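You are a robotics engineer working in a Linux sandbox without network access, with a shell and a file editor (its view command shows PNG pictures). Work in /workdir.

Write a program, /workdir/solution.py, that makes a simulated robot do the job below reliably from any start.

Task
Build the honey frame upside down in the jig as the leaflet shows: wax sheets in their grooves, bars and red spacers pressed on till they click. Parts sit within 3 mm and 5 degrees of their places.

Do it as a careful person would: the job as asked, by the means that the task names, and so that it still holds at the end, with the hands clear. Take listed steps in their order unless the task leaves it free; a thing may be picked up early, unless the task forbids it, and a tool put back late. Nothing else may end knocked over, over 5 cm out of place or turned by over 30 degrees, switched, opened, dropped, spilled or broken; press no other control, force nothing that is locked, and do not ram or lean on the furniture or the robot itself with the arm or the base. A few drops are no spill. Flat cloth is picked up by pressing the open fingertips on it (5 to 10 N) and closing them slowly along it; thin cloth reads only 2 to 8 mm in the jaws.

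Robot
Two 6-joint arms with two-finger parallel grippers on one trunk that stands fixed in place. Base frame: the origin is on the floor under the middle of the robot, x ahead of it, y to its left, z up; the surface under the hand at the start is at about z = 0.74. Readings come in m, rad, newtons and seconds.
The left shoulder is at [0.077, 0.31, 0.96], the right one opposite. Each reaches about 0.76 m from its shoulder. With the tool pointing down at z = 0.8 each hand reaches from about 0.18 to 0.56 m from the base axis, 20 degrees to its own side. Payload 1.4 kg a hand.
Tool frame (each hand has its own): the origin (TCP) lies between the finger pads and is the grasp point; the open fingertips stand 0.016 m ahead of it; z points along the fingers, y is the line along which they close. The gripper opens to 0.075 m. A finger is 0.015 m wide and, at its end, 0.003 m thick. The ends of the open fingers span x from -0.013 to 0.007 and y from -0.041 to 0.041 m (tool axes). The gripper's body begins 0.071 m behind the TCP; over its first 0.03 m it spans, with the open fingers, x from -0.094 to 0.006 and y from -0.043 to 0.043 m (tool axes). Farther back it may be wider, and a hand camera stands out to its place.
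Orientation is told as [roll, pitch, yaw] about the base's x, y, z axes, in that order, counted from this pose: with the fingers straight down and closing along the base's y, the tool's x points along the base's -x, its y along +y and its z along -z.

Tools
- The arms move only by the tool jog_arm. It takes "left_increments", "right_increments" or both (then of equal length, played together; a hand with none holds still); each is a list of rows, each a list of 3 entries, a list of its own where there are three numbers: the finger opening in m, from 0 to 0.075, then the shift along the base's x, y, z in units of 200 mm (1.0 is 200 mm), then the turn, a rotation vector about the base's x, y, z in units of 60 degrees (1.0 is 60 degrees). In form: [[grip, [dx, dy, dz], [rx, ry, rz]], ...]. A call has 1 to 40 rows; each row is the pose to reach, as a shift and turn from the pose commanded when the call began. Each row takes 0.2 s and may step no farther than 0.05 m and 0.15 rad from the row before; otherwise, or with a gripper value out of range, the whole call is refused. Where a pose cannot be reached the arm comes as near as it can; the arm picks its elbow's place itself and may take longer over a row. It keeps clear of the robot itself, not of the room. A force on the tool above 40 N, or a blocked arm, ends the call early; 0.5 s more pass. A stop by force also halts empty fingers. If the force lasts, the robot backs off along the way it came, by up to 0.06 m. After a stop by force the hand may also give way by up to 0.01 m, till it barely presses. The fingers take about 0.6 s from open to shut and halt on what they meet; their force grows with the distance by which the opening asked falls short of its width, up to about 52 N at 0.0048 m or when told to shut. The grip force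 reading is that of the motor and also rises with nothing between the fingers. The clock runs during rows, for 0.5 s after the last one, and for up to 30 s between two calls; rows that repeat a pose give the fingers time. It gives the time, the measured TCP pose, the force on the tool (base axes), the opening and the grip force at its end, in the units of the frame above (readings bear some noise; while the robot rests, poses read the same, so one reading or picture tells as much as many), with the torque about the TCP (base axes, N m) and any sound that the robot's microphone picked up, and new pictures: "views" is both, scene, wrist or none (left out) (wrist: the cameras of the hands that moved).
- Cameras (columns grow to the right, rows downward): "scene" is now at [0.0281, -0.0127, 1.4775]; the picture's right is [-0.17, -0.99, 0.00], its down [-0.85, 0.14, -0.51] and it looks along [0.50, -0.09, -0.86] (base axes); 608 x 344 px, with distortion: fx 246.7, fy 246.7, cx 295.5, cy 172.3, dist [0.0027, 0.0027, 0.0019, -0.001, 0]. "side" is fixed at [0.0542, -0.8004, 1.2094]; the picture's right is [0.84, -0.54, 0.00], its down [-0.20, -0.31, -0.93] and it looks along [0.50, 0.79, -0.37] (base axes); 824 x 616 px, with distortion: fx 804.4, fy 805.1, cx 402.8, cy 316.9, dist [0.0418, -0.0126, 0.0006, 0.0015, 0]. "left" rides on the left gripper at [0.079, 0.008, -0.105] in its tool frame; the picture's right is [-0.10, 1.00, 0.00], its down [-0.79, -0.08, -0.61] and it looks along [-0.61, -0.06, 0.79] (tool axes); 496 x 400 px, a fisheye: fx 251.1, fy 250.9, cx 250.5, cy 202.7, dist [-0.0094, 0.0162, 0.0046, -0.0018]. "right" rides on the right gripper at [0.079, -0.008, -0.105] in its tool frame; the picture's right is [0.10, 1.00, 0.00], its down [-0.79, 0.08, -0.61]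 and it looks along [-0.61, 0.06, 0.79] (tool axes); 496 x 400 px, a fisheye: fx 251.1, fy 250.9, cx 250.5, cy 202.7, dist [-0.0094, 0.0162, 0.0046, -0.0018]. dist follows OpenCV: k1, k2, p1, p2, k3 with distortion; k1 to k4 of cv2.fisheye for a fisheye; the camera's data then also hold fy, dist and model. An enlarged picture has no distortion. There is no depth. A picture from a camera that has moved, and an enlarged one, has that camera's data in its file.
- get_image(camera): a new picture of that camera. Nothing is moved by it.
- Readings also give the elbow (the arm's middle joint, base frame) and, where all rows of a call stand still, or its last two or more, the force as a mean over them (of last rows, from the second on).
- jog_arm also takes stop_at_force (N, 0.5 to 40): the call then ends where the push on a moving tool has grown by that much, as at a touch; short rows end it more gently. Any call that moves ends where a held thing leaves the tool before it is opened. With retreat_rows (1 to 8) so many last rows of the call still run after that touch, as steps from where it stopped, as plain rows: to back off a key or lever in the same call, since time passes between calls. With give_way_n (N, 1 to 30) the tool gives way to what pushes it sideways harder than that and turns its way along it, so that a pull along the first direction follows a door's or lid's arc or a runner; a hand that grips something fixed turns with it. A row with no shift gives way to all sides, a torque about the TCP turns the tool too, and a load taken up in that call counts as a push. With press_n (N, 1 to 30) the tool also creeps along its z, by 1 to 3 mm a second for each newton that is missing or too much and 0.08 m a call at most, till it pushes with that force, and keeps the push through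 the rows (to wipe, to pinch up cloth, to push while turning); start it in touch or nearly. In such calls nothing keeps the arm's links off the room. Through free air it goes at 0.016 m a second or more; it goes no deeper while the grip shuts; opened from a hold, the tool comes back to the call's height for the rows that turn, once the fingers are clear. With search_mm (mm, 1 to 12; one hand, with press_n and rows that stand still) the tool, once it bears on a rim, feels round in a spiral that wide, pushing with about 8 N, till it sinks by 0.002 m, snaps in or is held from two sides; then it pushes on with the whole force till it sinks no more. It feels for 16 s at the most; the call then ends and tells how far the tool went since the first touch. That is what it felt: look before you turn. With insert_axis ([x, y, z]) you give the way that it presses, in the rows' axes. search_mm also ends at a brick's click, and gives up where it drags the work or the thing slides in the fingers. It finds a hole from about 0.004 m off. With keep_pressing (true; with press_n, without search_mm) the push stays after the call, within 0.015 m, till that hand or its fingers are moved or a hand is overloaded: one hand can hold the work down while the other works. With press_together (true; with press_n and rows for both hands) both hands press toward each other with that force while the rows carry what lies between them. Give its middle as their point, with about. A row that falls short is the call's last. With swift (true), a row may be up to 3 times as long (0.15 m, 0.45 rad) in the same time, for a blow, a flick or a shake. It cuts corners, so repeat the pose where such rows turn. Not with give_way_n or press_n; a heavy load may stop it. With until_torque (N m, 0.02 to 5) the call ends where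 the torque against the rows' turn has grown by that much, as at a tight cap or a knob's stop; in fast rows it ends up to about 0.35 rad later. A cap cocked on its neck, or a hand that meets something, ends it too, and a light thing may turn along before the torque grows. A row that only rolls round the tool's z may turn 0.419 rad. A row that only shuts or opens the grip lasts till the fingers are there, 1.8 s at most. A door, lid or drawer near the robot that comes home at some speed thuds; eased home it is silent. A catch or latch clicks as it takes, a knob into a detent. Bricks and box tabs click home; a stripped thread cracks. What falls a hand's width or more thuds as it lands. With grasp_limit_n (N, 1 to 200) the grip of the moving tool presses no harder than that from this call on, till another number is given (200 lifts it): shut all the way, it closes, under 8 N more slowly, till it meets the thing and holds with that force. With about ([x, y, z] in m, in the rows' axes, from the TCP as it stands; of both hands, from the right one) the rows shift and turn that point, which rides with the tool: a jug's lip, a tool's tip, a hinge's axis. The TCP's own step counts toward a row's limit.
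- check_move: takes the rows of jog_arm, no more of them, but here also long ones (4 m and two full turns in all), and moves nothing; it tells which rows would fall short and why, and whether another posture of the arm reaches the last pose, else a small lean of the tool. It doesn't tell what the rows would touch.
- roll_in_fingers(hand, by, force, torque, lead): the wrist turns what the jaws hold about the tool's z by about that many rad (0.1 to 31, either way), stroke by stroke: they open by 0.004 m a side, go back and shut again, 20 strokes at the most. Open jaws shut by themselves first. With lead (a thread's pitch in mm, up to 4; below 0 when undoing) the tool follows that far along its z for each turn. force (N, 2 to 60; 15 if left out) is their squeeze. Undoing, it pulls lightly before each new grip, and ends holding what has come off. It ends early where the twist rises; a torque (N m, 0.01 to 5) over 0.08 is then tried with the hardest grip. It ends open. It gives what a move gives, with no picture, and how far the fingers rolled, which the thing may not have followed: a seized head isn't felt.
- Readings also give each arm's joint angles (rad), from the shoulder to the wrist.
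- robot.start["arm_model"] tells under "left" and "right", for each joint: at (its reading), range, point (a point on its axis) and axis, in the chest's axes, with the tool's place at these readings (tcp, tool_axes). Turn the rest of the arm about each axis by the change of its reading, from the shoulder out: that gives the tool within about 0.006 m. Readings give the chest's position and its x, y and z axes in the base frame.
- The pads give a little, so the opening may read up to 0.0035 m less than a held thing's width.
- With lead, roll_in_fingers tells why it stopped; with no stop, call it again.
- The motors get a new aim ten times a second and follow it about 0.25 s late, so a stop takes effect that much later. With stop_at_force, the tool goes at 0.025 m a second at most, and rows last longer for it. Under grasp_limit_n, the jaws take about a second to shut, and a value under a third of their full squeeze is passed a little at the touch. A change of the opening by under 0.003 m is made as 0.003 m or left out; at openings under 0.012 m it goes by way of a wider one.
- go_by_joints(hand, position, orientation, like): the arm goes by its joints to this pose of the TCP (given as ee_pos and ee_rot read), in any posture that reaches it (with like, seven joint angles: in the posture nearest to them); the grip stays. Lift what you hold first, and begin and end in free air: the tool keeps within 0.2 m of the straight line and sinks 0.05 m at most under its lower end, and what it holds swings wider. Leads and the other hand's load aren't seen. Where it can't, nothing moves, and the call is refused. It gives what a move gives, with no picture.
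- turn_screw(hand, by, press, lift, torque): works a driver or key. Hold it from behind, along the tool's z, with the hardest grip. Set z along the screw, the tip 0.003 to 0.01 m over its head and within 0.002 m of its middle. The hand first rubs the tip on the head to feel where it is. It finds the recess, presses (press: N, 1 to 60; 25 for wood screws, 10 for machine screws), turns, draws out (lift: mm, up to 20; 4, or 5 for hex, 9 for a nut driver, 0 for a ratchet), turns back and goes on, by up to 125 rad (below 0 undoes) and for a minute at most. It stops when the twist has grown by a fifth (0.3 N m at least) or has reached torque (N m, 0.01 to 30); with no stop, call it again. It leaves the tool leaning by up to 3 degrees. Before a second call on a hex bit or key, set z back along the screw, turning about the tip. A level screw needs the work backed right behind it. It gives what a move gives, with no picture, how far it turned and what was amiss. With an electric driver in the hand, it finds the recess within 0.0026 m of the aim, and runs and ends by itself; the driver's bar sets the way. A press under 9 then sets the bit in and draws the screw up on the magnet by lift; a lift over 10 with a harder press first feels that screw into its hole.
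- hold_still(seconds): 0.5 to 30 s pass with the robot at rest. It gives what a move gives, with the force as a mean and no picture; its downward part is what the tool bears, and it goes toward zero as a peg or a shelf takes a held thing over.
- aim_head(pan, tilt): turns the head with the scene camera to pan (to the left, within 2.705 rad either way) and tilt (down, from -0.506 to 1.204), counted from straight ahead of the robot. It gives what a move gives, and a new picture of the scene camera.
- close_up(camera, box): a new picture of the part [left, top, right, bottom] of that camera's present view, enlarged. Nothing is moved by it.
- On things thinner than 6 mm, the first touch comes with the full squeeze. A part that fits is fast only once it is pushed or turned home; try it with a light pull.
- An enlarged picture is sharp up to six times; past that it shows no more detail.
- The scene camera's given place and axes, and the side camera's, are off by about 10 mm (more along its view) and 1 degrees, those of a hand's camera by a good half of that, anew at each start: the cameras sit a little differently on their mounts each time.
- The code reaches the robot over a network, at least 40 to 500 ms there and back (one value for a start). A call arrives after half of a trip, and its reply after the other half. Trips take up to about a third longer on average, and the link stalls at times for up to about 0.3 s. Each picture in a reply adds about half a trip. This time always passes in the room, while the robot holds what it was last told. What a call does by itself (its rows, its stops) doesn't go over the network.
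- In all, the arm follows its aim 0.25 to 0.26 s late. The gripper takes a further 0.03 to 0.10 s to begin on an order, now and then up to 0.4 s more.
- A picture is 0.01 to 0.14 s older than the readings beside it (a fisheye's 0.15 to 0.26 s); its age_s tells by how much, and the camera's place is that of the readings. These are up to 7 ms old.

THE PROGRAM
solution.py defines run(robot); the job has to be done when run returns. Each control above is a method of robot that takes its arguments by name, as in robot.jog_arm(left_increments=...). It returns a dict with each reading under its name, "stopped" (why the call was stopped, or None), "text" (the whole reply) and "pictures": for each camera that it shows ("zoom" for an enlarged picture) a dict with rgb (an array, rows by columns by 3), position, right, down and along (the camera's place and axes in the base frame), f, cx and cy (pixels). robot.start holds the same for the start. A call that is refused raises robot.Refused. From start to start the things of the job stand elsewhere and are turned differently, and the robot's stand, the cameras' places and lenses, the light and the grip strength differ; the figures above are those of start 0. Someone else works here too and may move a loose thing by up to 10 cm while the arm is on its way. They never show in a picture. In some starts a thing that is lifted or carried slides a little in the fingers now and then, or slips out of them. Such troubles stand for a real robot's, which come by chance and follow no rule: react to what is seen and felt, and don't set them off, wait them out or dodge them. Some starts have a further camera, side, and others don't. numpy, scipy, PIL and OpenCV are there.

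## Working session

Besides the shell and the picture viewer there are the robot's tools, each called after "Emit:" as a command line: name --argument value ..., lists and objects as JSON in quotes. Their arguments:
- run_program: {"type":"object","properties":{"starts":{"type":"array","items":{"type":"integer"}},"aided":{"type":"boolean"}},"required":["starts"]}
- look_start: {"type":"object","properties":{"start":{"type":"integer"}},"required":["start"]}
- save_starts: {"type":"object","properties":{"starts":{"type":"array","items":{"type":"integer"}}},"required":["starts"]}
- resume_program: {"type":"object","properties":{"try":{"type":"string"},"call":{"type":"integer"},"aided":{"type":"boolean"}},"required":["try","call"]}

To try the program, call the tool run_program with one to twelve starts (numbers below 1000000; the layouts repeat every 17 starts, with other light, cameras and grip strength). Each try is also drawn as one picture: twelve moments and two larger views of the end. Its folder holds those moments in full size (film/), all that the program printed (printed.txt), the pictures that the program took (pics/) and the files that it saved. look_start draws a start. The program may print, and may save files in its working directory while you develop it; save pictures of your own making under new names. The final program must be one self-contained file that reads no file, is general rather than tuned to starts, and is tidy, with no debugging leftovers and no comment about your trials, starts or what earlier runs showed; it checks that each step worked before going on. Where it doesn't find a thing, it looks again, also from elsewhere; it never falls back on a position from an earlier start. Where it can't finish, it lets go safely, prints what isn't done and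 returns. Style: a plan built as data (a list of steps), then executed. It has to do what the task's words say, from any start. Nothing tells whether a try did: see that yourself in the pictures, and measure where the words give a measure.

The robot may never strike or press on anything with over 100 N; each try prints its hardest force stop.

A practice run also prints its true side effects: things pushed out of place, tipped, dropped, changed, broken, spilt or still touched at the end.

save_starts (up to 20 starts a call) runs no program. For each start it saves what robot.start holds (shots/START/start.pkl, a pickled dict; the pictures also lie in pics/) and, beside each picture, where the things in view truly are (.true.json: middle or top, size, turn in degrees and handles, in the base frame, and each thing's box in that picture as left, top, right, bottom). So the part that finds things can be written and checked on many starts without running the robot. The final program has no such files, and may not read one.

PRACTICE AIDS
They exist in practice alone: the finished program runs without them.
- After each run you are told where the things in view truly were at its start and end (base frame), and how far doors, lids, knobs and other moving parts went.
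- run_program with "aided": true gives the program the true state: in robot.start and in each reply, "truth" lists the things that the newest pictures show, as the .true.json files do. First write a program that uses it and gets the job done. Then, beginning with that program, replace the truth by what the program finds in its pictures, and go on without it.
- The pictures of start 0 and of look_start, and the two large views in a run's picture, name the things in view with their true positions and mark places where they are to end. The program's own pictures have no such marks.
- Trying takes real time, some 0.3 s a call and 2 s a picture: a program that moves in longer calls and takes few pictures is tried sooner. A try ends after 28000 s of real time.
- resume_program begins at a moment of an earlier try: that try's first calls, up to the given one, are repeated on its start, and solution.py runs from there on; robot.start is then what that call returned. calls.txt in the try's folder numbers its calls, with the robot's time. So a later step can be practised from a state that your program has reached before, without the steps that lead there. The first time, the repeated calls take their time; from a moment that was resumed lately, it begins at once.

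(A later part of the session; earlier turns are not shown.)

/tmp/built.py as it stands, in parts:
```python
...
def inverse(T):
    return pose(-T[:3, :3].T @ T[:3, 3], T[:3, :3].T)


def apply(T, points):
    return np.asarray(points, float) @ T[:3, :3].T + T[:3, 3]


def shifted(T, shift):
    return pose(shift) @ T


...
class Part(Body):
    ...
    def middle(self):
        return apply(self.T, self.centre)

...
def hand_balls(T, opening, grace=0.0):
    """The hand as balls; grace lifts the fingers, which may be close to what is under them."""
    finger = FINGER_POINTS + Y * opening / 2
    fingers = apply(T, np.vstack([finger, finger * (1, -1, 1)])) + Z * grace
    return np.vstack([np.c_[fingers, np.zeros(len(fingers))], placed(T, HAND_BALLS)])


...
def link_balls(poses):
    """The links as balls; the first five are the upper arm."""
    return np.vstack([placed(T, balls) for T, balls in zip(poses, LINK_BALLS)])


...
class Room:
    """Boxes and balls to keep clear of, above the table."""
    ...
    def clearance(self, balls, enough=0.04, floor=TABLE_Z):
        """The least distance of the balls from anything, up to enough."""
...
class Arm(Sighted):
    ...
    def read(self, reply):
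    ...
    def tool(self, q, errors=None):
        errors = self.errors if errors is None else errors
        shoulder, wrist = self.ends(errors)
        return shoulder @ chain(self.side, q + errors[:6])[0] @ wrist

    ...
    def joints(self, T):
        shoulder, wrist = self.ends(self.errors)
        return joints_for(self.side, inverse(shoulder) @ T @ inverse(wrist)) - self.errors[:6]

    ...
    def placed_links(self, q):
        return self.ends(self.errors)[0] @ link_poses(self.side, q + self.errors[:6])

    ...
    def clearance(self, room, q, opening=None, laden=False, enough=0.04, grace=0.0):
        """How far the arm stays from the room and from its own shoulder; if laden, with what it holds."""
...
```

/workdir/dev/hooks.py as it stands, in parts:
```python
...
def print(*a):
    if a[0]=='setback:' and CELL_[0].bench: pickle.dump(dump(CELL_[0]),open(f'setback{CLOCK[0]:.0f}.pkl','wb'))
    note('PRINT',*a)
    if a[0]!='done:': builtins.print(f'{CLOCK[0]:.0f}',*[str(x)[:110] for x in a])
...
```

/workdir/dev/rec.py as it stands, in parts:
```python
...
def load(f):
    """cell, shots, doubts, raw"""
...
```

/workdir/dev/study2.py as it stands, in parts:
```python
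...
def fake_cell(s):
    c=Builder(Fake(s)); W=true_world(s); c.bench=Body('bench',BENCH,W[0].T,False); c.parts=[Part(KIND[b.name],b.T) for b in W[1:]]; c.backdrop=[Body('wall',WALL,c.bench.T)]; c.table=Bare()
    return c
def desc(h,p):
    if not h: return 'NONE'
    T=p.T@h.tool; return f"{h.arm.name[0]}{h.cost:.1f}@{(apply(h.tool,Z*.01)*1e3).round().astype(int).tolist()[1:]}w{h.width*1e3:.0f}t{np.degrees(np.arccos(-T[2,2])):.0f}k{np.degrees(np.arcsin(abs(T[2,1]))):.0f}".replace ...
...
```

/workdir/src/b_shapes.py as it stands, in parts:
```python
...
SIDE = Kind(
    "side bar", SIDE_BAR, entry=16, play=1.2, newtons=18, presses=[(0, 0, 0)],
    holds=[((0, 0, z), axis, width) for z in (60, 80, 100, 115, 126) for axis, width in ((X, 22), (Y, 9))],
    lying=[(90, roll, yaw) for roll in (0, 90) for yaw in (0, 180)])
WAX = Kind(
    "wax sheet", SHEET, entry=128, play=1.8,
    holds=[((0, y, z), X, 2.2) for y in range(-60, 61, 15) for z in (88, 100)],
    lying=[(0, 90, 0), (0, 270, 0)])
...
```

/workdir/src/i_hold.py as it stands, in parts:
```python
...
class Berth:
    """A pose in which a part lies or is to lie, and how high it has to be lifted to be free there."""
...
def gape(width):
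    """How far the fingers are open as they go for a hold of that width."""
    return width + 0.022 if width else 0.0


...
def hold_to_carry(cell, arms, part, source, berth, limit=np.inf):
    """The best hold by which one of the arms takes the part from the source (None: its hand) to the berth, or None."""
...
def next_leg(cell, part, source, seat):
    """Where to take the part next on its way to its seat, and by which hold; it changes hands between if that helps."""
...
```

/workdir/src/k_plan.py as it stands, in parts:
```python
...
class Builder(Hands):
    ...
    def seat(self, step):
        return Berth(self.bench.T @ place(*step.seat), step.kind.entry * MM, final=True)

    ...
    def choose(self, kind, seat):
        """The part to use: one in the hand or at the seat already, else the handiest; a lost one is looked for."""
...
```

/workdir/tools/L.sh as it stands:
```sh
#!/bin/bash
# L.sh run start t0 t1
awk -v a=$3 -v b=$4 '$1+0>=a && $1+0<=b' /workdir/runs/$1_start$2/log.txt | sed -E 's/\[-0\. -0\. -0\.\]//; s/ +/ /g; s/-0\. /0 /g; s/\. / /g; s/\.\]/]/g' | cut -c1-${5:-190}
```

Emit:
run_program --starts '[3,20,37,8,6,7,11,14]' --aided true

```text
start 3: the program ran to its end; ended at 573 s after 238 calls; force stops 0; side effects: none; picture: runs/038_start3/film.png
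truly, at the start (base frame, m): grooved top bar middle [0.557, -0.016, 0.748], turned -89.0 degrees; wax foundation sheet middle [0.451, -0.385, 0.804], turned -90.0 degrees; wax foundation sheet middle [0.509, -0.385, 0.804], turned -90.0 degrees; side bar middle [0.54, 0.355, 0.816], turned -90.0 degrees; side bar middle [0.54, 0.305, 0.816], turned -90.0 degrees; side bar middle [0.54, 0.255, 0.816], turned -90.0 degrees; thin bottom bar middle [0.606, -0.028, 0.755], turned -90.0 degrees; frame spacer middle [0.708, 0.239, 0.747], turned 55.0 degrees; frame spacer middle [0.524, 0.411, 0.747], turned -75.0 degrees
truly, at the end (base frame, m): grooved top bar middle [0.465, -0.03, 0.768], turned -90.0 degrees; wax foundation sheet middle [0.451, -0.385, 0.804], turned -90.0 degrees; wax foundation sheet middle [0.509, -0.385, 0.804], turned -90.0 degrees; side bar middle [0.54, 0.355, 0.816], turned -90.0 degrees; side bar middle [0.54, 0.305, 0.816], turned -90.0 degrees; side bar middle [0.54, 0.255, 0.816], turned -90.0 degrees; thin bottom bar middle [0.606, -0.028, 0.755], turned -90.0 degrees; frame spacer middle [0.465, -0.22, 0.768], turned -90.0 degrees; frame spacer middle [0.466, 0.161, 0.768], turned -90.0 degrees
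424 setback: the spacer cannot be brought there as it is held

start 20: the program ran to its end; ended at 683 s after 295 calls; force stops 0; side effects: none; picture: runs/038_start20/film.png
truly, at the start (base frame, m): grooved top bar middle [0.557, -0.016, 0.748], turned -89.0 degrees; wax foundation sheet middle [0.451, -0.385, 0.804], turned -90.0 degrees; wax foundation sheet middle [0.509, -0.385, 0.804], turned -90.0 degrees; side bar middle [0.54, 0.355, 0.816], turned -90.0 degrees; side bar middle [0.54, 0.305, 0.816], turned -90.0 degrees; side bar middle [0.54, 0.255, 0.816], turned -90.0 degrees; thin bottom bar middle [0.606, -0.028, 0.755], turned -90.0 degrees; frame spacer middle [0.708, 0.239, 0.747], turned 55.0 degrees; frame spacer middle [0.524, 0.411, 0.747], turned -75.0 degrees
truly, at the end (base frame, m): grooved top bar middle [0.465, -0.03, 0.768], turned -90.0 degrees; wax foundation sheet middle [0.451, -0.385, 0.804], turned -90.0 degrees; wax foundation sheet middle [0.509, -0.385, 0.804], turned -90.0 degrees; side bar middle [0.54, 0.355, 0.816], turned -90.0 degrees; side bar middle [0.54, 0.305, 0.816], turned -90.0 degrees; side bar middle [0.54, 0.255, 0.816], turned -90.0 degrees; thin bottom bar middle [0.644, -0.035, 0.752], turned -106.0 degrees; frame spacer middle [0.466, -0.221, 0.768], turned -90.0 degrees; frame spacer middle [0.464, 0.16, 0.768], turned -90.0 degrees
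352 setback: the spacer is not seen where it should be

start 37: the program ran to its end; ended at 588 s after 246 calls; force stops 0; side effects: none; picture: runs/038_start37/film.png
truly, at the start (base frame, m): grooved top bar middle [0.557, -0.016, 0.748], turned -89.0 degrees; wax foundation sheet middle [0.451, -0.385, 0.804], turned -90.0 degrees; wax foundation sheet middle [0.509, -0.385, 0.804], turned -90.0 degrees; side bar middle [0.54, 0.355, 0.816], turned -90.0 degrees; side bar middle [0.54, 0.305, 0.816], turned -90.0 degrees; side bar middle [0.54, 0.255, 0.816], turned -90.0 degrees; thin bottom bar middle [0.606, -0.028, 0.755], turned -90.0 degrees; frame spacer middle [0.708, 0.239, 0.747], turned 55.0 degrees; frame spacer middle [0.524, 0.411, 0.747], turned -75.0 degrees
truly, at the end (base frame, m): grooved top bar middle [0.465, -0.03, 0.768], turned -90.0 degrees; wax foundation sheet middle [0.451, -0.385, 0.804], turned -90.0 degrees; wax foundation sheet middle [0.509, -0.385, 0.804], turned -90.0 degrees; side bar middle [0.54, 0.355, 0.816], turned -90.0 degrees; side bar middle [0.54, 0.305, 0.816], turned -90.0 degrees; side bar middle [0.54, 0.255, 0.816], turned -90.0 degrees; thin bottom bar middle [0.606, -0.028, 0.755], turned -90.0 degrees; frame spacer middle [0.466, -0.221, 0.768], turned -91.0 degrees; frame spacer middle [0.464, 0.16, 0.768], turned -90.0 degrees
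436 setback: the spacer cannot be brought there as it is held

start 8: the program ran to its end; ended at 564 s after 284 calls; force stops 0; side effects: none; picture: runs/038_start8/film.png
truly, at the start (base frame, m): grooved top bar middle [0.376, -0.073, 0.748], turned -92.0 degrees; wax foundation sheet middle [0.451, -0.335, 0.804], turned -90.0 degrees; wax foundation sheet middle [0.509, -0.335, 0.804], turned -90.0 degrees; side bar middle [0.54, 0.405, 0.816], turned -90.0 degrees; side bar middle [0.54, 0.355, 0.816], turned -90.0 degrees; side bar middle [0.54, 0.305, 0.816], turned -90.0 degrees; thin bottom bar middle [0.566, 0.007, 0.745], turned -97.0 degrees; frame spacer middle [0.693, 0.333, 0.747], turned -156.0 degrees; frame spacer middle [0.405, 0.312, 0.747], turned 56.0 degrees
truly, at the end (base frame, m): grooved top bar middle [0.465, 0.02, 0.768], turned -90.0 degrees; wax foundation sheet middle [0.451, -0.335, 0.804], turned -90.0 degrees; wax foundation sheet middle [0.509, -0.335, 0.804], turned -90.0 degrees; side bar middle [0.54, 0.405, 0.816], turned -90.0 degrees; side bar middle [0.54, 0.355, 0.816], turned -90.0 degrees; side bar middle [0.54, 0.305, 0.816], turned -90.0 degrees; thin bottom bar middle [0.566, 0.007, 0.745], turned -97.0 degrees; frame spacer middle [0.466, -0.171, 0.768], turned -90.0 degrees; frame spacer middle [0.464, 0.21, 0.768], turned -90.0 degrees
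178 setback: the spacer is not seen where it should be
224 setback: the spacer is not seen where it should be

start 6: the program ran to its end; ended at 520 s after 284 calls; force stops 0; side effects: none; picture: runs/038_start6/film.png
truly, at the start (base frame, m): grooved top bar middle [0.682, 0.025, 0.748], turned 91.0 degrees; wax foundation sheet middle [0.451, -0.385, 0.804], turned -90.0 degrees; wax foundation sheet middle [0.509, -0.385, 0.804], turned -90.0 degrees; side bar middle [0.54, 0.355, 0.816], turned -90.0 degrees; side bar middle [0.54, 0.305, 0.816], turned -90.0 degrees; side bar middle [0.54, 0.255, 0.816], turned -90.0 degrees; thin bottom bar middle [0.632, -0.05, 0.745], turned -89.0 degrees; frame spacer middle [0.577, 0.169, 0.747], turned 157.0 degrees; frame spacer middle [0.395, 0.005, 0.747], turned -5.0 degrees
truly, at the end (base frame, m): grooved top bar middle [0.465, -0.03, 0.768], turned 90.0 degrees; wax foundation sheet middle [0.451, -0.385, 0.804], turned -90.0 degrees; wax foundation sheet middle [0.509, -0.385, 0.804], turned -90.0 degrees; side bar middle [0.54, 0.355, 0.816], turned -90.0 degrees; side bar middle [0.54, 0.305, 0.816], turned -90.0 degrees; side bar middle [0.54, 0.255, 0.816], turned -90.0 degrees; thin bottom bar middle [0.632, -0.05, 0.745], turned -89.0 degrees; frame spacer middle [0.466, -0.221, 0.768], turned 89.0 degrees; frame spacer middle [0.464, 0.16, 0.768], turned -89.0 degrees

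start 7: the program ran to its end; ended at 615 s after 265 calls; force stops 0; side effects: none; picture: runs/038_start7/film.png
truly, at the start (base frame, m): grooved top bar middle [0.672, 0.002, 0.748], turned 92.0 degrees; wax foundation sheet middle [0.451, -0.335, 0.804], turned -90.0 degrees; wax foundation sheet middle [0.509, -0.335, 0.804], turned -90.0 degrees; side bar middle [0.54, 0.405, 0.816], turned -90.0 degrees; side bar middle [0.54, 0.355, 0.816], turned -90.0 degrees; side bar middle [0.54, 0.305, 0.816], turned -90.0 degrees; thin bottom bar middle [0.551, -0.081, 0.745], turned -88.0 degrees; frame spacer middle [0.471, 0.344, 0.747], turned -128.0 degrees; frame spacer middle [0.503, 0.484, 0.747], turned -76.0 degrees
truly, at the end (base frame, m): grooved top bar middle [0.465, 0.02, 0.768], turned 90.0 degrees; wax foundation sheet middle [0.451, -0.335, 0.804], turned -90.0 degrees; wax foundation sheet middle [0.509, -0.335, 0.804], turned -90.0 degrees; side bar middle [0.54, 0.405, 0.816], turned -90.0 degrees; side bar middle [0.54, 0.355, 0.816], turned -90.0 degrees; side bar middle [0.54, 0.305, 0.816], turned -90.0 degrees; thin bottom bar middle [0.551, -0.081, 0.745], turned -88.0 degrees; frame spacer middle [0.466, -0.171, 0.768], turned 90.0 degrees; frame spacer middle [0.465, 0.21, 0.768], turned 90.0 degrees
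239 setback: the spacer is not seen where it should be

start 11: the program ran to its end; ended at 788 s after 333 calls; force stops 1, the hardest at 40 N; side effects: none; picture: runs/038_start11/film.png
truly, at the start (base frame, m): grooved top bar middle [0.564, -0.143, 0.748], turned -91.0 degrees; wax foundation sheet middle [0.451, -0.485, 0.804], turned -90.0 degrees; wax foundation sheet middle [0.509, -0.485, 0.804], turned -90.0 degrees; side bar middle [0.54, 0.255, 0.816], turned -90.0 degrees; side bar middle [0.54, 0.205, 0.816], turned -90.0 degrees; side bar middle [0.54, 0.155, 0.816], turned -90.0 degrees; thin bottom bar middle [0.605, -0.13, 0.755], turned -90.0 degrees; frame spacer middle [0.372, 0.227, 0.747], turned -88.0 degrees; frame spacer middle [0.619, 0.088, 0.747], turned -113.0 degrees
truly, at the end (base frame, m): grooved top bar middle [0.465, -0.13, 0.768], turned -90.0 degrees; wax foundation sheet middle [0.451, -0.485, 0.804], turned -90.0 degrees; wax foundation sheet middle [0.509, -0.485, 0.804], turned -90.0 degrees; side bar middle [0.54, 0.255, 0.816], turned -90.0 degrees; side bar middle [0.54, 0.205, 0.816], turned -90.0 degrees; side bar middle [0.54, 0.155, 0.816], turned -90.0 degrees; thin bottom bar middle [0.605, -0.13, 0.755], turned -90.0 degrees; frame spacer middle [0.465, -0.321, 0.768], turned 90.0 degrees; frame spacer middle [0.465, 0.06, 0.768], turned 90.0 degrees
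95 setback: the right arm was stopped: stopped in row 8 (right hand): the force on the tool passed its limit at 40 N (the 
234 setback: the spacer is not seen where it should be
415 setback: the spacer cannot be brought there as it is held

start 14: the program ran to its end; ended at 452 s after 240 calls; force stops 0; side effects: none; picture: runs/038_start14/film.png
truly, at the start (base frame, m): grooved top bar middle [0.332, -0.112, 0.748], turned 66.0 degrees; wax foundation sheet middle [0.451, -0.435, 0.804], turned -90.0 degrees; wax foundation sheet middle [0.51, -0.435, 0.804], turned -90.0 degrees; side bar middle [0.54, 0.305, 0.816], turned -90.0 degrees; side bar middle [0.54, 0.255, 0.816], turned -90.0 degrees; side bar middle [0.54, 0.205, 0.816], turned -90.0 degrees; thin bottom bar middle [0.547, -0.061, 0.745], turned -97.0 degrees; frame spacer middle [0.413, 0.204, 0.747], turned 144.0 degrees; frame spacer middle [0.392, 0.319, 0.747], turned -160.0 degrees
truly, at the end (base frame, m): grooved top bar middle [0.465, -0.08, 0.768], turned 90.0 degrees; wax foundation sheet middle [0.451, -0.435, 0.804], turned -90.0 degrees; wax foundation sheet middle [0.51, -0.435, 0.804], turned -90.0 degrees; side bar middle [0.54, 0.305, 0.816], turned -90.0 degrees; side bar middle [0.54, 0.255, 0.816], turned -90.0 degrees; side bar middle [0.54, 0.205, 0.816], turned -90.0 degrees; thin bottom bar middle [0.547, -0.061, 0.745], turned -97.0 degrees; frame spacer middle [0.464, 0.111, 0.768], turned 90.0 degrees; frame spacer middle [0.466, -0.27, 0.768], turned 90.0 degrees
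152 setback: the spacer is not seen where it should be
186 setback: the spacer is not seen where it should be
```

```bash
cd /workdir; for s in 3 20 37 8 6 7 11 14; do echo "-- $s"; tools/L.sh 038 $s 0 1000 200 | grep -E '### drag|drag done|PRINT setb|##### spacer' | sed 's/spacer //; s/ yaw / y/; s/ tilt / t/' | cut -c1-150; done
```

```text
-- 3
 167.0 ##### SEAT [0 190.3 20.4 0 0 0 ] l0.27@[0,0,12] w37 t30 k0 t0.2
 167.0 ### drag l0.00@[1,1,21] w0 t5 k2 [-20 34.6 0 ] TRUE [59 441 7] y-75.0 t0 est [60.3 441.6 7.4]
 212.2 == drag done TRUE [45 468 7] y-77.0 t0 est [45.2 468.7 7.4]
 212.2 ##### SEAT [0 190.3 20.4 0 0 0 ] l0.22@[0,0,12] w37 t15 k0 t0.1
 317.4 ##### via [-90 -240 0 0 0 90] l3.60@[0,0,11] w20 t50 k0 t37.4
 317.4 ### drag l0.20@[-2,-3,22] w0 t35 k34 [-40 0 0] TRUE [243 269 7] y55.0 t0 est [243.8 269.4 7.4]
 379.9 == drag done TRUE [214 276 7] y62.0 t0 est [216 275.9 7.4]
 379.9 ##### via [-90 -120 0 0 0 0] l0.81@[0,0,13] w37 t45 k0 t14.5
 424.5 PRINT setback: the cannot be brought there as it is held
 428.3 ##### via [-90 -240 0 0 0 30] l0.07@[1,2,14] w40 t45 k0 t3.7
 461.6 ##### SEAT [0 -190.3 20.4 0 0 0 ] r0.21@[0,0,12] w37 t5 k0 t0.3
-- 20
 152.9 ##### SEAT [0 190.3 20.4 0 0 0 ] l0.30@[0,0,12] w37 t30 k0 t0.2
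 152.9 ### drag l0.00@[1,1,21] w0 t5 k4 [-20 34.6 0 ] TRUE [59 441 7] y-75.0 t0 est [60.4 441.5 7.4]
 200.4 == drag done TRUE [42 469 7] y-74.0 t0 est [42.4 469.6 7.4]
 200.4 ##### SEAT [0 190.3 20.4 0 0 0 ] l0.25@[0,0,12] w37 t15 k0 t0.1
 281.8 ##### via [-90 -240 0 0 0 120] l3.70@[0,0,11] w20 t50 k0 t34.7
 281.8 ### drag l0.20@[-3,-3,22] w0 t35 k30 [-40 0 0] TRUE [243 269 7] y55.0 t0 est [243.8 269.2 7.4]
 351.7 PRINT setback: the is not seen where it should be
 368.3 ##### via None NONE t48.8
 368.3 ### drag l0.40@[-2,-3,22] w0 t25 k21 [-40 0 0] TRUE [222 276 7] y63.0 t0 est [222.4 276.5 7.4]
 436.9 == drag done TRUE [196 285 7] y70.0 t0 est [186.9 288.2 7.4]
 436.9 ##### via [-90 -120 0 0 0 90] l0.76@[0,0,13] w37 t45 k0 t12.0
 515.4 ##### SEAT [0 -190.3 20.4 0 0 0 ] r0.20@[0,0,12] w37 t15 k0 t0.2
-- 37
 142.2 ##### SEAT [0 190.3 20.4 0 0 0 ] l0.27@[0,0,12] w37 t30 k0 t0.1
 142.2 ### drag l0.00@[1,1,21] w0 t5 k3 [-20 34.6 0 ] TRUE [59 441 7] y-75.0 t0 est [60.8 441.8 7.4]
 187.1 == drag done TRUE [45 468 7] y-75.0 t0 est [45.3 467.9 7.4]
 187.1 ##### SEAT [0 190.3 20.4 0 0 0 ] l0.22@[0,0,12] w37 t15 k0 t0.2
 273.7 ##### via [-90 -240 0 0 0 90] l3.63@[0,0,11] w20 t50 k0 t36.3
 273.7 ### drag l0.22@[-2,-3,22] w0 t35 k34 [-40 0 0] TRUE [243 269 7] y55.0 t0 est [244.4 269.5 7.4]
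 339.8 == drag done TRUE [219 275 7] y65.0 t0 est [221.3 275.1 7.4]
 339.8 ##### via None NONE t55.9
 339.8 ### drag l0.25@[-2,-3,22] w0 t25 k16 [-40 0 0] TRUE [219 275 7] y65.0 t0 est [221.3 275.1 7.4]
 396.0 == drag done TRUE [194 281 7] y71.0 t0 est [196.9 281.3 7.4]
 396.0 ##### via [-90 -120 0 0 0 0] l0.78@[0,0,13] w37 t45 k0 t11.5
 436.4 PRINT setback: the cannot be brought there as it is held
 439.8 ##### via [-90 -240 0 0 0 30] l0.17@[0,1,11] w40 t45 k0 t4.2
 470.6 ##### SEAT [0 -190.3 20.4 0 0 0 ] r0.20@[0,0,9] w37 t5 k0 t0.3
-- 8
 135.2 ##### SEAT [0 190.3 20.4 0 0 0 ] l0.20@[0,0,12] w37 t0 k0 t0.2
 135.2 ### drag l0.00@[0,1,21] w0 t5 k4 [40 0 0] TRUE [-60 292 7] y56.0 t0 est [-59.5 293.1 7.4]
 178.1 PRINT setback: the is not seen where it should be
 190.1 ##### SEAT [0 190.3 20.4 0 0 0 ] l1.11@[0,0,12] w37 t45 k0 t4.0
 190.1 ### drag l0.38@[1,-4,22] w0 t35 k30 [-40 0 0] TRUE [228 313 7] y-156.0 t0 est [229.1 313.5 7.4]
 224.4 PRINT setback: the is not seen where it should be
 240.2 ##### SEAT [0 190.3 20.4 0 0 0 ] l0.20@[0,0,12] w37 t5 k0 t0.1
 341.2 ##### via [-90 -240 0 0 0 0] l0.61@[0,0,12] w37 t45 k0 t14.0
 423.1 ##### SEAT [0 -190.3 20.4 0 0 0 ] r0.21@[0,0,12] w37 t0 k0 t0.5
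-- 6
 192.1 ##### SEAT [0 190.3 20.4 0 0 0 ] l0.19@[0,0,12] w37 t0 k0 t0.1
 192.1 ### drag l0.00@[1,-2,21] w0 t5 k3 [-40 0 0] TRUE [-70 35 7] y-5.0 t0 est [-69.1 35.3 7.4]
 232.9 == drag done TRUE [-95 40 7] y-6.0 t0 est [-94.8 40.7 7.4]
 232.9 ##### SEAT [0 190.3 20.4 0 0 0 ] l0.19@[0,0,12] w37 t0 k0 t0.1
 325.2 ##### via [-90 -60 0 0 0 0] l0.01@[0,0,12] w37 t20 k0 t5.4
 325.2 ### drag l0.02@[-2,1,21] w0 t5 k5 [-20 -34.6 0 ] TRUE [112 199 7] y157.0 t0 est [113.1 199.6 7.4]
 351.6 == drag done TRUE [93 177 7] y153.0 t0 est [92.6 176.7 7.4]
 351.6 ##### via [-90 -60 0 0 0 0] l0.01@[0,0,9] w37 t15 k0 t5.4
 416.7 ##### SEAT [0 -190.3 20.4 0 0 0 ] r0.18@[0,0,12] w37 t0 k0 t0.3
-- 7
 184.5 ##### SEAT [0 190.3 20.4 0 0 0 ] l0.28@[0,0,12] w37 t35 k0 t0.1
 184.5 ### drag l0.00@[-2,1,21] w0 t5 k3 [-40 0 0] TRUE [6 324 7] y-128.0 t0 est [6.8 324.7 7.4]
 239.3 PRINT setback: the is not seen where it should be
 252.4 ##### SEAT [0 190.3 20.4 0 0 0 ] l0.24@[0,0,12] w37 t20 k0 t0.1
 252.4 ### drag l0.00@[0,1,21] w0 t5 k4 [-34.6 -20 0 ] TRUE [38 464 7] y-76.0 t0 est [38.5 464.8 7.4]
 281.6 == drag done TRUE [17 446 7] y-76.0 t0 est [16.6 446.6 7.4]
 281.6 ##### SEAT [0 190.3 20.4 0 0 0 ] l0.23@[0,0,12] w37 t15 k0 t0.2
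 383.6 ##### via [-90 0 0 0 0 -61.1] l1.57@[0,1,9] w37 t50 k0 t30.9
 482.3 ##### SEAT [0 -190.3 20.4 0 0 0 ] r0.21@[0,0,12] w37 t0 k0 t0.3
-- 11
 94.6 PRINT setback: the right arm was stopped: stopped in row 8 (right hand): the force on the tool passed its limit at 40 N (the readings are from a
 193.4 ##### SEAT [0 190.3 20.4 0 0 0 ] l0.32@[0,0,12] w37 t15 k0 t0.3
 193.4 ### drag l0.00@[1,0,21] w0 t5 k3 [20 -34.6 0 ] TRUE [-93 357 7] y-88.0 t0 est [-92.5 357.4 7.4]
 233.8 PRINT setback: the is not seen where it should be
 244.8 ##### via [-90 60 0 0 0 0] l0.09@[0,0,10] w20 t35 k0 t5.0
 244.8 ### drag l0.21@[-2,-2,22] w0 t25 k21 [20 34.6 0 ] TRUE [154 218 7] y-113.0 t0 est [154.8 218.7 7.4]
 283.9 == drag done TRUE [171 254 7] y-113.0 t0 est [171.3 253.6 7.4]
 283.9 ##### via None NONE t111.5
 283.9 ### drag l0.65@[-2,1,24] w0 t35 k11 [0 40 0] TRUE [171 254 7] y-113.0 t0 est [171.3 253.6 7.4]
 349.7 == drag done TRUE [171 290 7] y-114.0 t0 est [171.9 289.8 7.4]
 349.7 ##### SEAT [0 190.3 20.4 0 0 0 ] l3.58@[0,0,13] w37 t50 k0 t38.6
 415.0 PRINT setback: the cannot be brought there as it is held
 418.0 ##### via [-90 60 0 0 0 30] l1.20@[1,3,12] w40 t50 k0 t16.8
 469.0 ##### SEAT [0 190.3 20.4 0 0 0 ] l0.32@[0,0,9] w37 t15 k0 t0.2
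 641.8 ##### SEAT [0 -190.3 20.4 0 0 0 ] r0.39@[0,0,11] w37 t40 k0 t0.0
-- 14
 134.7 ##### SEAT [0 190.3 20.4 0 0 0 ] l0.21@[0,0,9] w37 t0 k0 t0.1
 134.7 ### drag l0.00@[1,0,21] w0 t5 k4 [20 34.6 0 ] TRUE [-52 284 7] y144.0 t0 est [-50.9 284.3 7.4]
 152.3 PRINT setback: the is not seen where it should be
 162.4 ##### SEAT [0 190.3 20.4 0 0 0 ] l0.21@[0,0,12] w37 t0 k0 t0.2
 162.4 ### drag l0.00@[1,1,21] w0 t5 k3 [20 -34.6 0 ] TRUE [-73 399 7] y-160.0 t0 est [-72.1 400.1 7.4]
 186.3 PRINT setback: the is not seen where it should be
 197.3 ##### SEAT [0 190.3 20.4 0 0 0 ] l0.67@[0,0,12] w37 t45 k0 t0.4
 282.0 ##### via [-90 0 0 0 0 30] l0.00@[0,0,9] w20 t0 k0 t4.9
 335.6 ##### SEAT [0 -190.3 20.4 0 0 0 ] r0.21@[0,0,12] w37 t0 k0 t0.4
```

```bash
cd /workdir && tools/L.sh 038 11 55 130 200 | cut -c1-260; echo; tools/L.sh 038 14 120 190 170
```

```text
 59.4 travel r 1 [0.71 0.86 -0.05 -0.52 -0.98 0.18] [-3 2 1 -6 4 3] w19.7 F[-1 -2.2 1.2]
 59.4 v005 r:0.85/122 d1.7 | top bar 0.80 0.90/33 [99.5 -13.2 0.1 0 -0.7 -1.3] mv0.5 | bottom bar 0.71 0.90/15 [142.6 0 7.8 -0.8 -0.8 -0.9] mv2.2 f4 t0.1
 66.2 travel r 1 [-0.32 -0.25 0.34 -0.34 0 0 ] [6 -7 0 -2 -6 -2] w19.7 F[1.9 0.1 1.5]
 67.1 aim_here r [1 1 -1 0 -2 1]
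 68.3 jaws l 20 w19.7 F[-0.2 -0.4 -0.3] 0.0
 69.6 jaws r 20 w19.7 F[0.1 0.4 0.1] 0.1
 69.6 ##### top bar SEAT [0 0 20 0 0 0] r0.10@[0,-25,9] w22 t25 k1 t0.3
 69.6 off r goal [0 0 10] 19 27
 77.2 travel r 1 [0.02 1.09 -0.53 -0.61 0.47 -1.61] [-3 -3 5 -6 -5 3] w43.7 F[-1.3 -1.2 1.2]
 77.2 v006 r:0.63/69 d1.8 r:0.89/170 d1.8 s:0.92/142 d3.7 s:0.84/130 d3.7 s:0.88/143 d3.7 | top bar 0.69 0.74/402 [99.5 -13.4 0.1 0 -0.5 -1.1] mv0.2 f4 t0.6
 82.3 steady r [1.1 0.4 0.9 0 -0.1 0.1] miss1.2 w43.7 F[-0.8 0.1 -1 ] sag [0 -2 6 -3 0 -0] 5s
 84.6 slide r [-0.6 -1.1 -0.5 0 0 0 ] miss1.3 w43.7 F[0.9 -0.4 1.3]
 88.2 steady r [0.9 -1 0.9 0.1 -0.4 0.1] miss1.4 w43.7 F[1.8 -0.1 0.1] sag [1 0 5 -1 0 -3] 4s
 91.6 slide r [-1.3 -2 -0.5 -0.5 0.6 -0.5] miss2.4 w35.6 F[3.2 -1 4.1]
 93.8 >> stopped in row 8 (right hand): the force on the tool passed its limit at 40 N (the readings are from after the stop); the commanded pose is now the measured one
 94.6 aim_here r [-1 0 0 1 0 1]
 94.6 PRINT setback: the right arm was stopped: stopped in row 8 (right hand): the force on the tool passed its limit at 40 N (the readings are from after the stop); the commanded pose is now the meas
 95.8 jaws l 20 w19.7 F[0.1 -0.3 0 ] 0.1
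 97.0 jaws r 30 w29.7 F[0 0.2 0.2] 0.1
 98.5 jaws r 44 w43.5 F[-1.4 0.2 0 ] 0.1
 101.1 slide r [-2 -0.5 -0.8 -0.2 0.2 0.1] miss2.1 w43.5 F[-0.8 -0.1 -0.2]
 101.1 == let_go done 
 101.1 off r start [0 0 20] 17 35
 103.6 slide r [-0.8 0 -1 -0.1 0.2 -0.1] miss0.9 w43.5 F[-3.6 0.4 -1 ]
 110.9 travel r 1 [-0.32 -0.25 0.34 -0.34 0 0 ] [4 0 -5 -2 3 -7] w43.5 F[2.6 0.7 1.3]
 111.8 aim_here r [4 3 -3 1 2 -0]
 111.8 ##### top bar SEAT [0 0 20 0 0 0] r0.13@[0,25,9] w22 t25 k1 t0.3
 111.8 off r goal [0 0 10] 19 28
 119.7 travel r 1 [0.12 1.11 -0.57 -0.63 0.48 -1.72] [-2 -5 2 0 -5 4] w43.5 F[-2.8 -0.7 1 ]
 119.7 v007 r:0.76/7 d1.0 r:0.86/82 d1.0 s:0.94/109 d0.6 s:0.85/128 d0.6 s:0.90/140 d0.6 | top bar 0.73 0.78/342 [101.7 -13.6 0.2 0 -0.3 -0.7] mv2.2 f4 t0.5
 128.3 steady r [0.9 0.7 3.7 0 -0.2 -0.2] miss1.6 w43.5 F[-0.9 -1.3 0.2] sag [0 2 -9 1 0 1] 9s

 122.0 steady r [0.7 1.2 -0.3 0 -0.1 0.1] miss1.5 w21.6 F[1 1.5 0.2] sag [-2 -5 2 -5 0 1] 10s
 122.0 v010 l:0.84/121 d0.6 l:0.88/55 d0.6 r:0.78/22 d1.5 r:0.77/82 d1.5 s:0.64/63 d0.4 s:0.81/110 d0.4 s:0.69/111 d0.4 | top bar 0.51 0.62/489 [0.5 0 34.1 0.1 -0.2 0 ] m
 128.2 part [0.3 0.5 27.1 0.1 -0.1 -0.1] w21.6 F[2.7 1.8 -0.5]
 130.4 part [0.5 -0.7 20.8 0 0.1 -0.2] w21.6 F[-1.8 -0.8 -0.9]
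 130.4 == put done purchase 6.9 TRUE [1 0 29] yaw 90.0 tilt 1 est [0.6 -0.7 28.8]
 131.9 jaws r 36 w35.6 F[-1.9 -0.9 -0.1] 0.0
 134.7 slide r [2.7 0.3 2.5 0.4 -0.6 -0.2] miss2.8 w35.6 F[4.3 2.4 -0.3]
 134.7 == let_go done TRUE [0 0 28] yaw 90.0 tilt 0 est [0.6 -0.7 28.8]
 134.7 v011 l:0.89/114 d0.7 l:0.89/52 d0.7 r:0.89/70 d0.3 r:0.88/122 d0.3 s:0.72/72 d0.1 s:0.91/113 d0.1 s:0.83/120 d0.1 | top bar 0.60 0.71/642 [0.6 0 20.3 0 -1 0 ] mv0.
 134.7 PRINT done: lay the top bar in the jig, groove up
 134.7 ##### spacer SEAT [0 190.3 20.4 0 0 0 ] l0.21@[0,0,9] w37 t0 k0 t0.1
 134.7 ### drag spacer l0.00@[1,0,21] w0 t5 k4 [20 34.6 0 ] TRUE [-52 284 7] yaw 144.0 tilt 0 est [-50.9 284.3 7.4]
 134.7 off r start [0 0 10] 19 28
 139.1 slide r [0.8 -0.4 1 0.3 -0.3 -0.3] miss0.9 w35.6 F[-1.4 -1.1 -1 ]
 145.5 travel r 1 [-0.32 -0.25 0.34 -0.34 0 0 ] [4 -9 -2 -5 -5 -2] w35.6 F[3.3 0.3 2 ]
 146.3 aim_here r [1 0 0 0 0 1]
 146.3 off l goal [0 0 10] 24 34
 152.3 travel l 2 [-0.17 0.58 0.21 -0.75 0.05 1.5 ] [-2 4 3 -5 4 6] w0.0 F[-1.1 -1.1 0.3]
 152.3 v012 l:0.82/96 d0.0 s:0.79/128 d0.0 | spacer NOT 0.00 0.00/69 [-50.9 284.3 0 0 0 53.4] mv0.0 f12 t0.7
 152.3 PRINT setback: the spacer is not seen where it should be
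 154.7 jaws l 0 w0.0 F[-2.3 -0.2 0.4] 44.3
 155.9 jaws r 36 w35.6 F[0.2 0 0.1] 0.0
 161.6 travel l 1 [0.32 -0.25 0.34 -0.34 0 0 ] [-1 -8 2 -4 0 2] w0.0 F[2.3 0.3 0.3]
 162.4 aim_here l [-1 0 0 0 0 1]
 162.4 v013 s:0.83/302 d0.3 s:0.86/294 d0.3 s:0.83/391 d0.3 | top bar 0.62 0.86/414 [0.4 0 20.7 0.2 -0.7 0.1] mv0.8 f3 t0.4
 162.4 ##### spacer SEAT [0 190.3 20.4 0 0 0 ] l0.21@[0,0,12] w37 t0 k0 t0.2
 162.4 ### drag spacer l0.00@[1,1,21] w0 t5 k3 [20 -34.6 0 ] TRUE [-73 399 7] yaw -160.0 tilt 0 est [-72.1 400.1 7.4]
 162.4 off l goal [0 0 10] 25 35
 167.6 travel l 1 [0.01 0.49 0.35 -0.95 0.06 -0.1 ] [4 4 4 7 -5 1] w0.0 F[-2.5 0 0.4]
 167.6 v014 l:0.78/15 d3.5 s:0.90/45 d0.1 | spacer 0.70 0.81/89 [-72.9 399.6 0 0 0 -70.5] mv1.0 f3 t0.1
 171.7 steady l [-0.8 -0.1 -2.4 -0.1 0.3 -0.1] miss1.1 w0.0 F[1.6 0.1 -1.4] sag [0 -4 0 1 1 1] 4s
 173.5 slide l [-0.8 0.6 1.1 -0.1 0.2 0.1] miss1.1 w0.0 F[-0.3 0.1 1.5]
 177.2 steady l [-0.9 0.2 1.5 0.1 -0.1 0.1] miss1.1 w0.0 F[-0.2 0.4 0.4] sag [0 0 -3 0 0 1] 4s
 179.2 slide l [0.2 0 2.5 0 0.1 -0.1] miss0.8 w0.0 F[0.9 0 5.5]
 183.6 slide l [2.2 -4.4 -5 -0.6 -0.2 0 ] miss5.1 w0.0 F[-1 -0.3 0.1]
 186.3 slide l [3.6 -2.5 0.1 -0.1 -0.3 -0.3] miss4.4 w0.0 F[-0.3 1.1 -0.7]
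 186.3 v015 l:0.82/56 d0.0 s:0.82/94 d0.0 | spacer NOT 0.10 0.13/77 [-51.9 359.9 0 0 0 -70.5] mv0.0 f12 t0.6
 186.3 PRINT setback: the spacer is not seen where it should be
 188.4 jaws l 0 w0.0 F[1.7 -0.1 -1 ] 44.8
 189.7 jaws r 36 w35.6 F[0.2 0.3 -0.2] 0.1
 189.7 off l start [-11 0 16] 20 32
```

```bash
cd /workdir && python3 - <<'EOF'
import pickle,glob
for f in sorted(glob.glob('runs/038_start20/v*.pkl')):
    d=pickle.load(open(f,'rb')); t=[x for x in (d['truth'] or []) if x['name']=='thin bottom bar']
    print(f[-8:-4],round(d['clock']),t and (t[0]['centre'],t[0]['yaw']),end=' | ')
EOF
```

```text
v002 38 ([0.606, -0.028, 0.755], -90.0) | v003 41 ([0.606, -0.028, 0.755], -90.0) | v004 54 ([0.606, -0.028, 0.755], -90.0) | v005 59 ([0.606, -0.028, 0.755], -90.0) | v006 78 ([0.606, -0.028, 0.755], -90.0) | v007 109 ([0.644, -0.035, 0.752], -106.0) | v008 126 ([0.644, -0.035, 0.752], -106.0) | v009 139 ([0.644, -0.035, 0.752], -106.0) | v010 153 ([0.644, -0.035, 0.752], -106.0) | v011 178 ([0.644, -0.035, 0.752], -106.0) | v012 200 ([0.644, -0.035, 0.752], -106.0) | v013 209 ([0.644, -0.035, 0.752], -106.0) | v014 221 ([0.644, -0.035, 0.752], -106.0) | v015 242 ([0.644, -0.035, 0.752], -106.0) | v016 245 ([0.644, -0.035, 0.752], -106.0) | v017 250 ([0.644, -0.035, 0.752], -106.0) | v018 320 ([0.644, -0.035, 0.752], -106.0) | v019 322 ([0.644, -0.035, 0.752], -106.0) | v020 352 ([0.644, -0.035, 0.752], -106.0) | v022 409 ([0.644, -0.035, 0.752], -106.0) | v024 415 ([0.644, -0.035, 0.752], -106.0) | v026 437 ([0.644, -0.035, 0.752], -106.0) | v027 464 ([0.644, -0.035, 0.752], -106.0) | v028 489 ([0.644, -0.035, 0.752], -106.0) | v029 501 ([0.644, -0.035, 0.752], -106.0) | v030 504 ([0.644, -0.035, 0.752], -106.0) | v031 515 ([0.644, -0.035, 0.752], -106.0) | v032 532 ([0.644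, -0.035, 0.752], -106.0) | v033 554 ([0.644, -0.035, 0.752], -106.0) | v034 578 ([0.644, -0.035, 0.752], -106.0) | v035 582 ([0.644, -0.035, 0.752], -106.0) | v036 594 ([0.644, -0.035, 0.752], -106.0) | v037 604 ([0.644, -0.035, 0.752], -106.0) | v038 616 ([0.644, -0.035, 0.752], -106.0) | v039 628 ([0.644, -0.035, 0.752], -106.0) | 
```

```bash
cd /workdir && tools/L.sh 038 20 67 112 220; sed -n 1,95p src/b_shapes.py | grep -n -A12 'BENCH' | head -40
```

```text
 67.6 aim_here r [1 2 -2 2 -1 -1]
 68.8 jaws l 20 w20.2 F[-0.2 -0.4 0.3] 0.0
 70.1 jaws r 20 w19.9 F[0 0.3 -0.1] 0.1
 70.1 ##### top bar SEAT [0 0 20 0 0 0] r0.16@[0,-40,8] w22 t30 k1 t0.1
 70.1 off r goal [0 0 10] 18 27
 78.2 travel r 1 [0.23 1.18 -0.66 -0.63 0.55 -1.74] [-1 -5 7 -1 -7 3] w44.0 F[-11 -2.3 1.6]
 78.2 v006 r:0.77/63 d1.3 r:0.89/209 d1.3 s:0.86/161 d0.8 s:0.86/192 d0.8 s:0.81/178 d0.8 | top bar 0.68 0.74/452 [91.9 14.2 0.3 0 -0.6 1.2] mv0.6 f4 t0.6
 83.6 steady r [0.6 -0.2 2.7 0 -0.2 0 ] miss1.0 w44.0 F[0 0.2 -0.2] sag [0 3 0 -2 1 -0] 5s
 85.8 slide r [-1.4 -0.5 -0.5 -0.1 0.5 0 ] miss1.5 w44.0 F[-8.1 -1.3 2.9]
 96.9 steady r [-1 0.4 -1.2 0.1 0.3 -0.1] miss1.1 w44.0 F[4.3 0.8 -0.6] sag [2 -4 3 2 -1 -2] 11s
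 100.2 slide r [1.8 -1.4 0.6 -0.5 -0.5 -0.3] miss2.3 w35.8 F[0.7 -0.2 3.6]
 102.6 slide r [1.1 -2.1 0.4 -0.5 0 -0.5] miss2.3 w29.7 F[-1.5 -1.7 5.2]
 104.2 jaws r 0 w21.6 F[-3.9 -1.8 5.3] 34.4
 104.2 == grasp done TRUE [91 14 8] yaw -89.0 tilt 0 est [91.9 14.2 8.3]
 106.9 slide r [-4.2 -0.6 -5.9 -0.7 1.1 -0.1] miss5.2 w21.6 F[8.7 1.8 -3.7]
 109.0 slide r [-3.1 -2.1 -6 -0.6 0.6 0 ] miss4.8 w21.6 F[1.3 0.3 -0.8]
 109.0 v007 r:0.93/61 d2.0 r:0.95/184 d2.0 s:0.80/103 d0.4 s:0.87/159 d0.4 s:0.88/130 d0.4 | top bar 0.69 0.75/432 [90.7 14.4 18.2 -0.6 0.6 1.1] mv3.3 f4 t0.6
 109.0 == lift done purchase 8.0 TRUE [91 14 26] yaw -89.0 tilt 1 est [90.8 14.5 26.2]
 109.0 off r goal [0 0 10] 18 28
 109.0 off r start [0 0 20] 16 35
77:BENCH = ([box((-32, 32), (-232, 232), (0, 20), "jig")]
78-         + [along_y([(s * 11.4, 20), (s * 26.1, 20), (s * 26.1, 29.4), (s * 14.5, 29.4), (s * 11.4, 25)],
79-                    (t * 70, t * 120), "jig") for s in BOTH for t in BOTH]
80-         + [along_x([(t * 216.5, 20), (t * 232, 20), (t * 232, 29.4), (t * 219.6, 29.4), (t * 216.5, 25)],
81-                    (-22, 22), "jig") for t in BOTH]
82-         + [box((50, 100), (265, 405), (0, 29.8), "rack"), box((-30, 60), (-445, -265), (0, 28), "rack")]
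83-         + [box((124, 156), (t * 90.5, t * 110), (0, 10), "rack") for t in BOTH]
84-         + [box((148, 156), (-90.5, 90.5), (0, 4), "rack")])
85-TOP_BAR = ([box((-6.2, 6.2), (-178.6, 178.6), (0, 12), "wood")]
86-           + [box((-11, 11), (t * 178.6, t * 216), (0, 9.9), "wood") for t in BOTH]
87-           + [along_y([(s * 1.7, 0), (s * 11, 0), (s * 11, 16), (s * 3.3, 16), (s * 1.7, 13.8)],
88-                      (t * 4.8, t * 168.9), "wood") for s in BOTH for t in BOTH])
89-SIDE_BAR = ([box((-1.7, 1.7), (-1.5, 1.5), (12, 130), "wood")]
```

View /workdir/runs/038_start20/v006.jpg

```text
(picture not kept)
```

View /workdir/runs/038_start20/v007.jpg

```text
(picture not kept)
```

```bash
cd /workdir && cat > /tmp/t2.py <<'EOF'
exec(open('/workdir/dev/rec.py').read())
c,shots,doubts,d=load('/workdir/runs/038_start20/v006.pkl')
top=[p for p in c.parts if p.kind is TOP][0]; bot=[p for p in c.parts if p.kind is BOTTOM][0]
print(apply(inverse(c.bench.T),bot.middle())*1e3)
h=hold_to_carry(c,c.arms,top,Berth(top.T,.01),c.seat(PLAN[0])); T=top.T@h.tool; a=h.arm
print(h.cost,apply(h.tool,Z*.01)*1e3)
for up in (0,4,10,20):
    U=shifted(T,Z*up*MM); print(up,Room([bot]).clearance(hand_balls(U,0.044),floor=-np.inf)*1e3, Room([bot]).clearance(link_balls(a.placed_links(a.joints(U))),floor=-np.inf,enough=.2)*1e3)
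    q=a.joints(U); print('   tremor',[round(Room([bot]).clearance(hand_balls(a.tool(q+s*TREMOR),0.044),floor=-np.inf)*1e3,1) for s in (1,-1)])
EOF
python3 /tmp/t2.py; grep -l . runs/*_start20/printed.txt; grep -h "bottom bar" runs/0[23]*_start20/log.txt | grep -E '####|find' | cut -c1-170 | head
```

```text
[141.79   2.11  14.8 ]
0.16448192772557854 [  0.   -40.     8.26]
0 4.350786192897729 84.36071306950937
   tremor [np.float64(7.4), np.float64(2.0)]
4 7.249887873658864 88.1295063800384
   tremor [np.float64(8.9), np.float64(5.2)]
10 11.848434122184676 93.80749304367333
   tremor [np.float64(9.0), np.float64(11.1)]
20 18.39355090045278 103.32830601816117
   tremor [np.float64(14.4), np.float64(21.0)]
runs/026_start20/printed.txt
runs/038_start20/printed.txt
  18.1 find bottom bar scene  [280.1 -52.4 -1.1 -0.1 -0.1 -3.1] TRUE [141. 2. 15.] yaw -90.0 tilt 0 est [280.1 -52.4 3.8]
  27.4 find bottom bar scene  [141.6 2.1 9.8 -0.4 -0.2 -0.1] TRUE [141. 2. 15.] yaw -90.0 tilt 0 est [141.6 2.2 14.7] | 0.88/32@[142,2,15]u1 t0
```

```bash
cd /workdir && cat > dev/study5.py <<'EOF'
import sys
src=open('/workdir/dev/study2.py').read().split("if __name__")[0]; exec(src)
which=eval(sys.argv[1])
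for s in map(int,sys.argv[2:]):
    c=fake_cell(s); out=[]
    for i,step in enumerate(PLAN):
        seat=c.seat(step); p=c.choose(step.kind,seat); src=Berth(p.T,.025 if p.kind in(SIDE,WAX) else .01)
        if i in which:
            B,h=next_leg(c,p,src,seat); T=p.T@h.tool; H=hand_balls(T,gape(h.width))
            loose=[q for q in c.parts if q is not p and not q.seated]
            f=min([(Room([q]).clearance(H,floor=-np.inf),q.name) for q in loose]+[(1,'')]); b=Room([c.bench]).clearance(H,floor=-np.inf)
            if min(f[0],b)<0.012 or len(which)==1: out.append(f'{i} {desc(h,p)} {f[1]} {f[0]*1e3:.1f} bench {b*1e3:.1f}')
        p.T=seat.T; p.seated=True
    print(s,' | '.join(out),flush=True)
EOF
(timeout 550 python3 dev/study5.py "range(9)" 0 1 2 3 4 5 6 7 8 > /tmp/a.txt 2>&1 & timeout 550 python3 dev/study5.py "range(9)" 9 10 11 12 13 14 15 16 > /tmp/b.txt 2>&1; wait); cat /tmp/a.txt /tmp/b.txt; grep -n -B1 -A8 FINGER_SECTIONS src/b_shapes.py | head -30
```

```text
0 2 l0.5@[0,80]w9t25 side bar 7.2 bench 40.0 | 6 r0.8@[-60,4]w10t32k11 spacer 40.0 bench 4.7
1 2 l1.3@[0,80]w9t45 side bar 10.1 bench 40.0
2 6 l0.9@[60,4]w10t32k11 spacer 40.0 bench 4.7
3 2 l0.5@[0,80]w9t25 side bar 7.2 bench 40.0 | 6 r0.8@[-60,4]w10t32k11 spacer 40.0 bench 5.0
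4 0 r0.4@[-25,10]w22t35 bottom bar 40.0 bench 3.0 | 2 l0.5@[0,80]w9t25 side bar 7.2 bench 40.0 | 6 r0.8@[-60,8]w10t32k11 spacer 40.0 bench 6.4
5 1 l1.3@[0,80]w9t50 side bar 11.2 bench 40.0 | 6 l0.8@[40,4]w10t36k11 spacer 40.0 bench 7.4 | 7 l0.5@[0,12]w37t35 spacer 40.0 bench 5.4
6 2 l0.5@[0,80]w9t25 side bar 7.2 bench 40.0
7 7 l0.0@[0,9]w20t10 spacer 40.0 bench 8.4
8 8 l0.4@[0,12]w37t45  1000.0 bench 9.6
9 2 l0.5@[0,80]w9t25 side bar 7.2 bench 40.0 | 7 l0.7@[0,12]w37t30 spacer 40.0 bench 10.0 | 8 l0.6@[0,12]w37t40  1000.0 bench 4.0
10 2 l1.3@[0,80]w9t45 side bar 10.1 bench 40.0 | 7 l1.2@[0,12]w37t25 spacer 10.1 bench 4.7
11 0 r0.1@[-25,9]w22t20 bottom bar 5.8 bench 15.6 | 6 r0.6@[-20,8]w10t27k11 spacer 40.0 bench 8.4
12 2 l0.5@[0,80]w9t25 side bar 7.2 bench 40.0 | 6 r0.8@[-60,4]w10t32k11 spacer 40.0 bench 4.7 | 8 l0.0@[0,12]w37t25  1000.0 bench 8.5
13 2 l0.5@[0,80]w9t25 side bar 7.2 bench 40.0 | 6 r0.8@[-60,4]w10t32k11 spacer 40.0 bench 4.7 | 8 l0.0@[0,9]w37t15  1000.0 bench 10.2
14 2 l1.3@[0,80]w9t45 side bar 10.1 bench 40.0 | 7 l1.6@[0,12]w37t25 spacer 40.0 bench -0.8
15 1 l1.3@[0,80]w9t50 side bar 11.2 bench 40.0 | 6 l0.7@[40,4]w10t36k11 spacer 40.0 bench 4.4
16 2 l0.5@[0,80]w9t25 side bar 7.2 bench 40.0 | 8 l0.0@[0,10]w37t25  1000.0 bench 5.9
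59-    sections = [[(front, side * inner, z), (back, side * inner, z), (front, side * outer, z), (back, side * outer, z)]
60:                for z, back, front, inner, outer in FINGER_SECTIONS]
61-    lengthwise, tip = [(0, 4), (1, 5), (2, 6), (3, 7)], [(0, 1), (0, 2), (1, 3), (2, 3)]
62-    return [Piece(a + b, "finger", lengthwise + tip * (a is sections[0])) for a, b in zip(sections, sections[1:])]
63-
64-
65:FINGER_SECTIONS = np.array([(16, -4.1, 7, 0, 2.8), (0, -18.5, 7, 0.1, 5.6), (-11, -28.9, 7, 0.9, 7.6),
66-                            (-47, -62, 7, 3.2, 22.9), (-62, -80, 7, 4, 25)])
67-FINGERS = {side: finger(side) for side in BOTH}
68-PALM = [box((-91, 0), (-52, 52), (-91, -60), "mask"), drum(2, 32, (-44, 0, -88), (-44, 0, -198)),
69-        box((-92, -70), (-17, 17), (-116, -88), "mask"), drum(0, 9, (-14, 0, -127), (80, 0, -124)),
70-        drum(1, 19, (86, -20, -123), (86, 20, -123))]
71-SHADE = np.array([(-95, -45, -100), (15, 45, -20)]) * MM    # colours cannot be foreseen so deep in the hand
72-LINKS = [[drum(2, 40, (0, 0, -40), (0, 0, 250))],
73-         [drum(1, 36, *[(x, y, z) for x, z in ((0, 0), (35, 62)) for y in (-47, 47)]),
```

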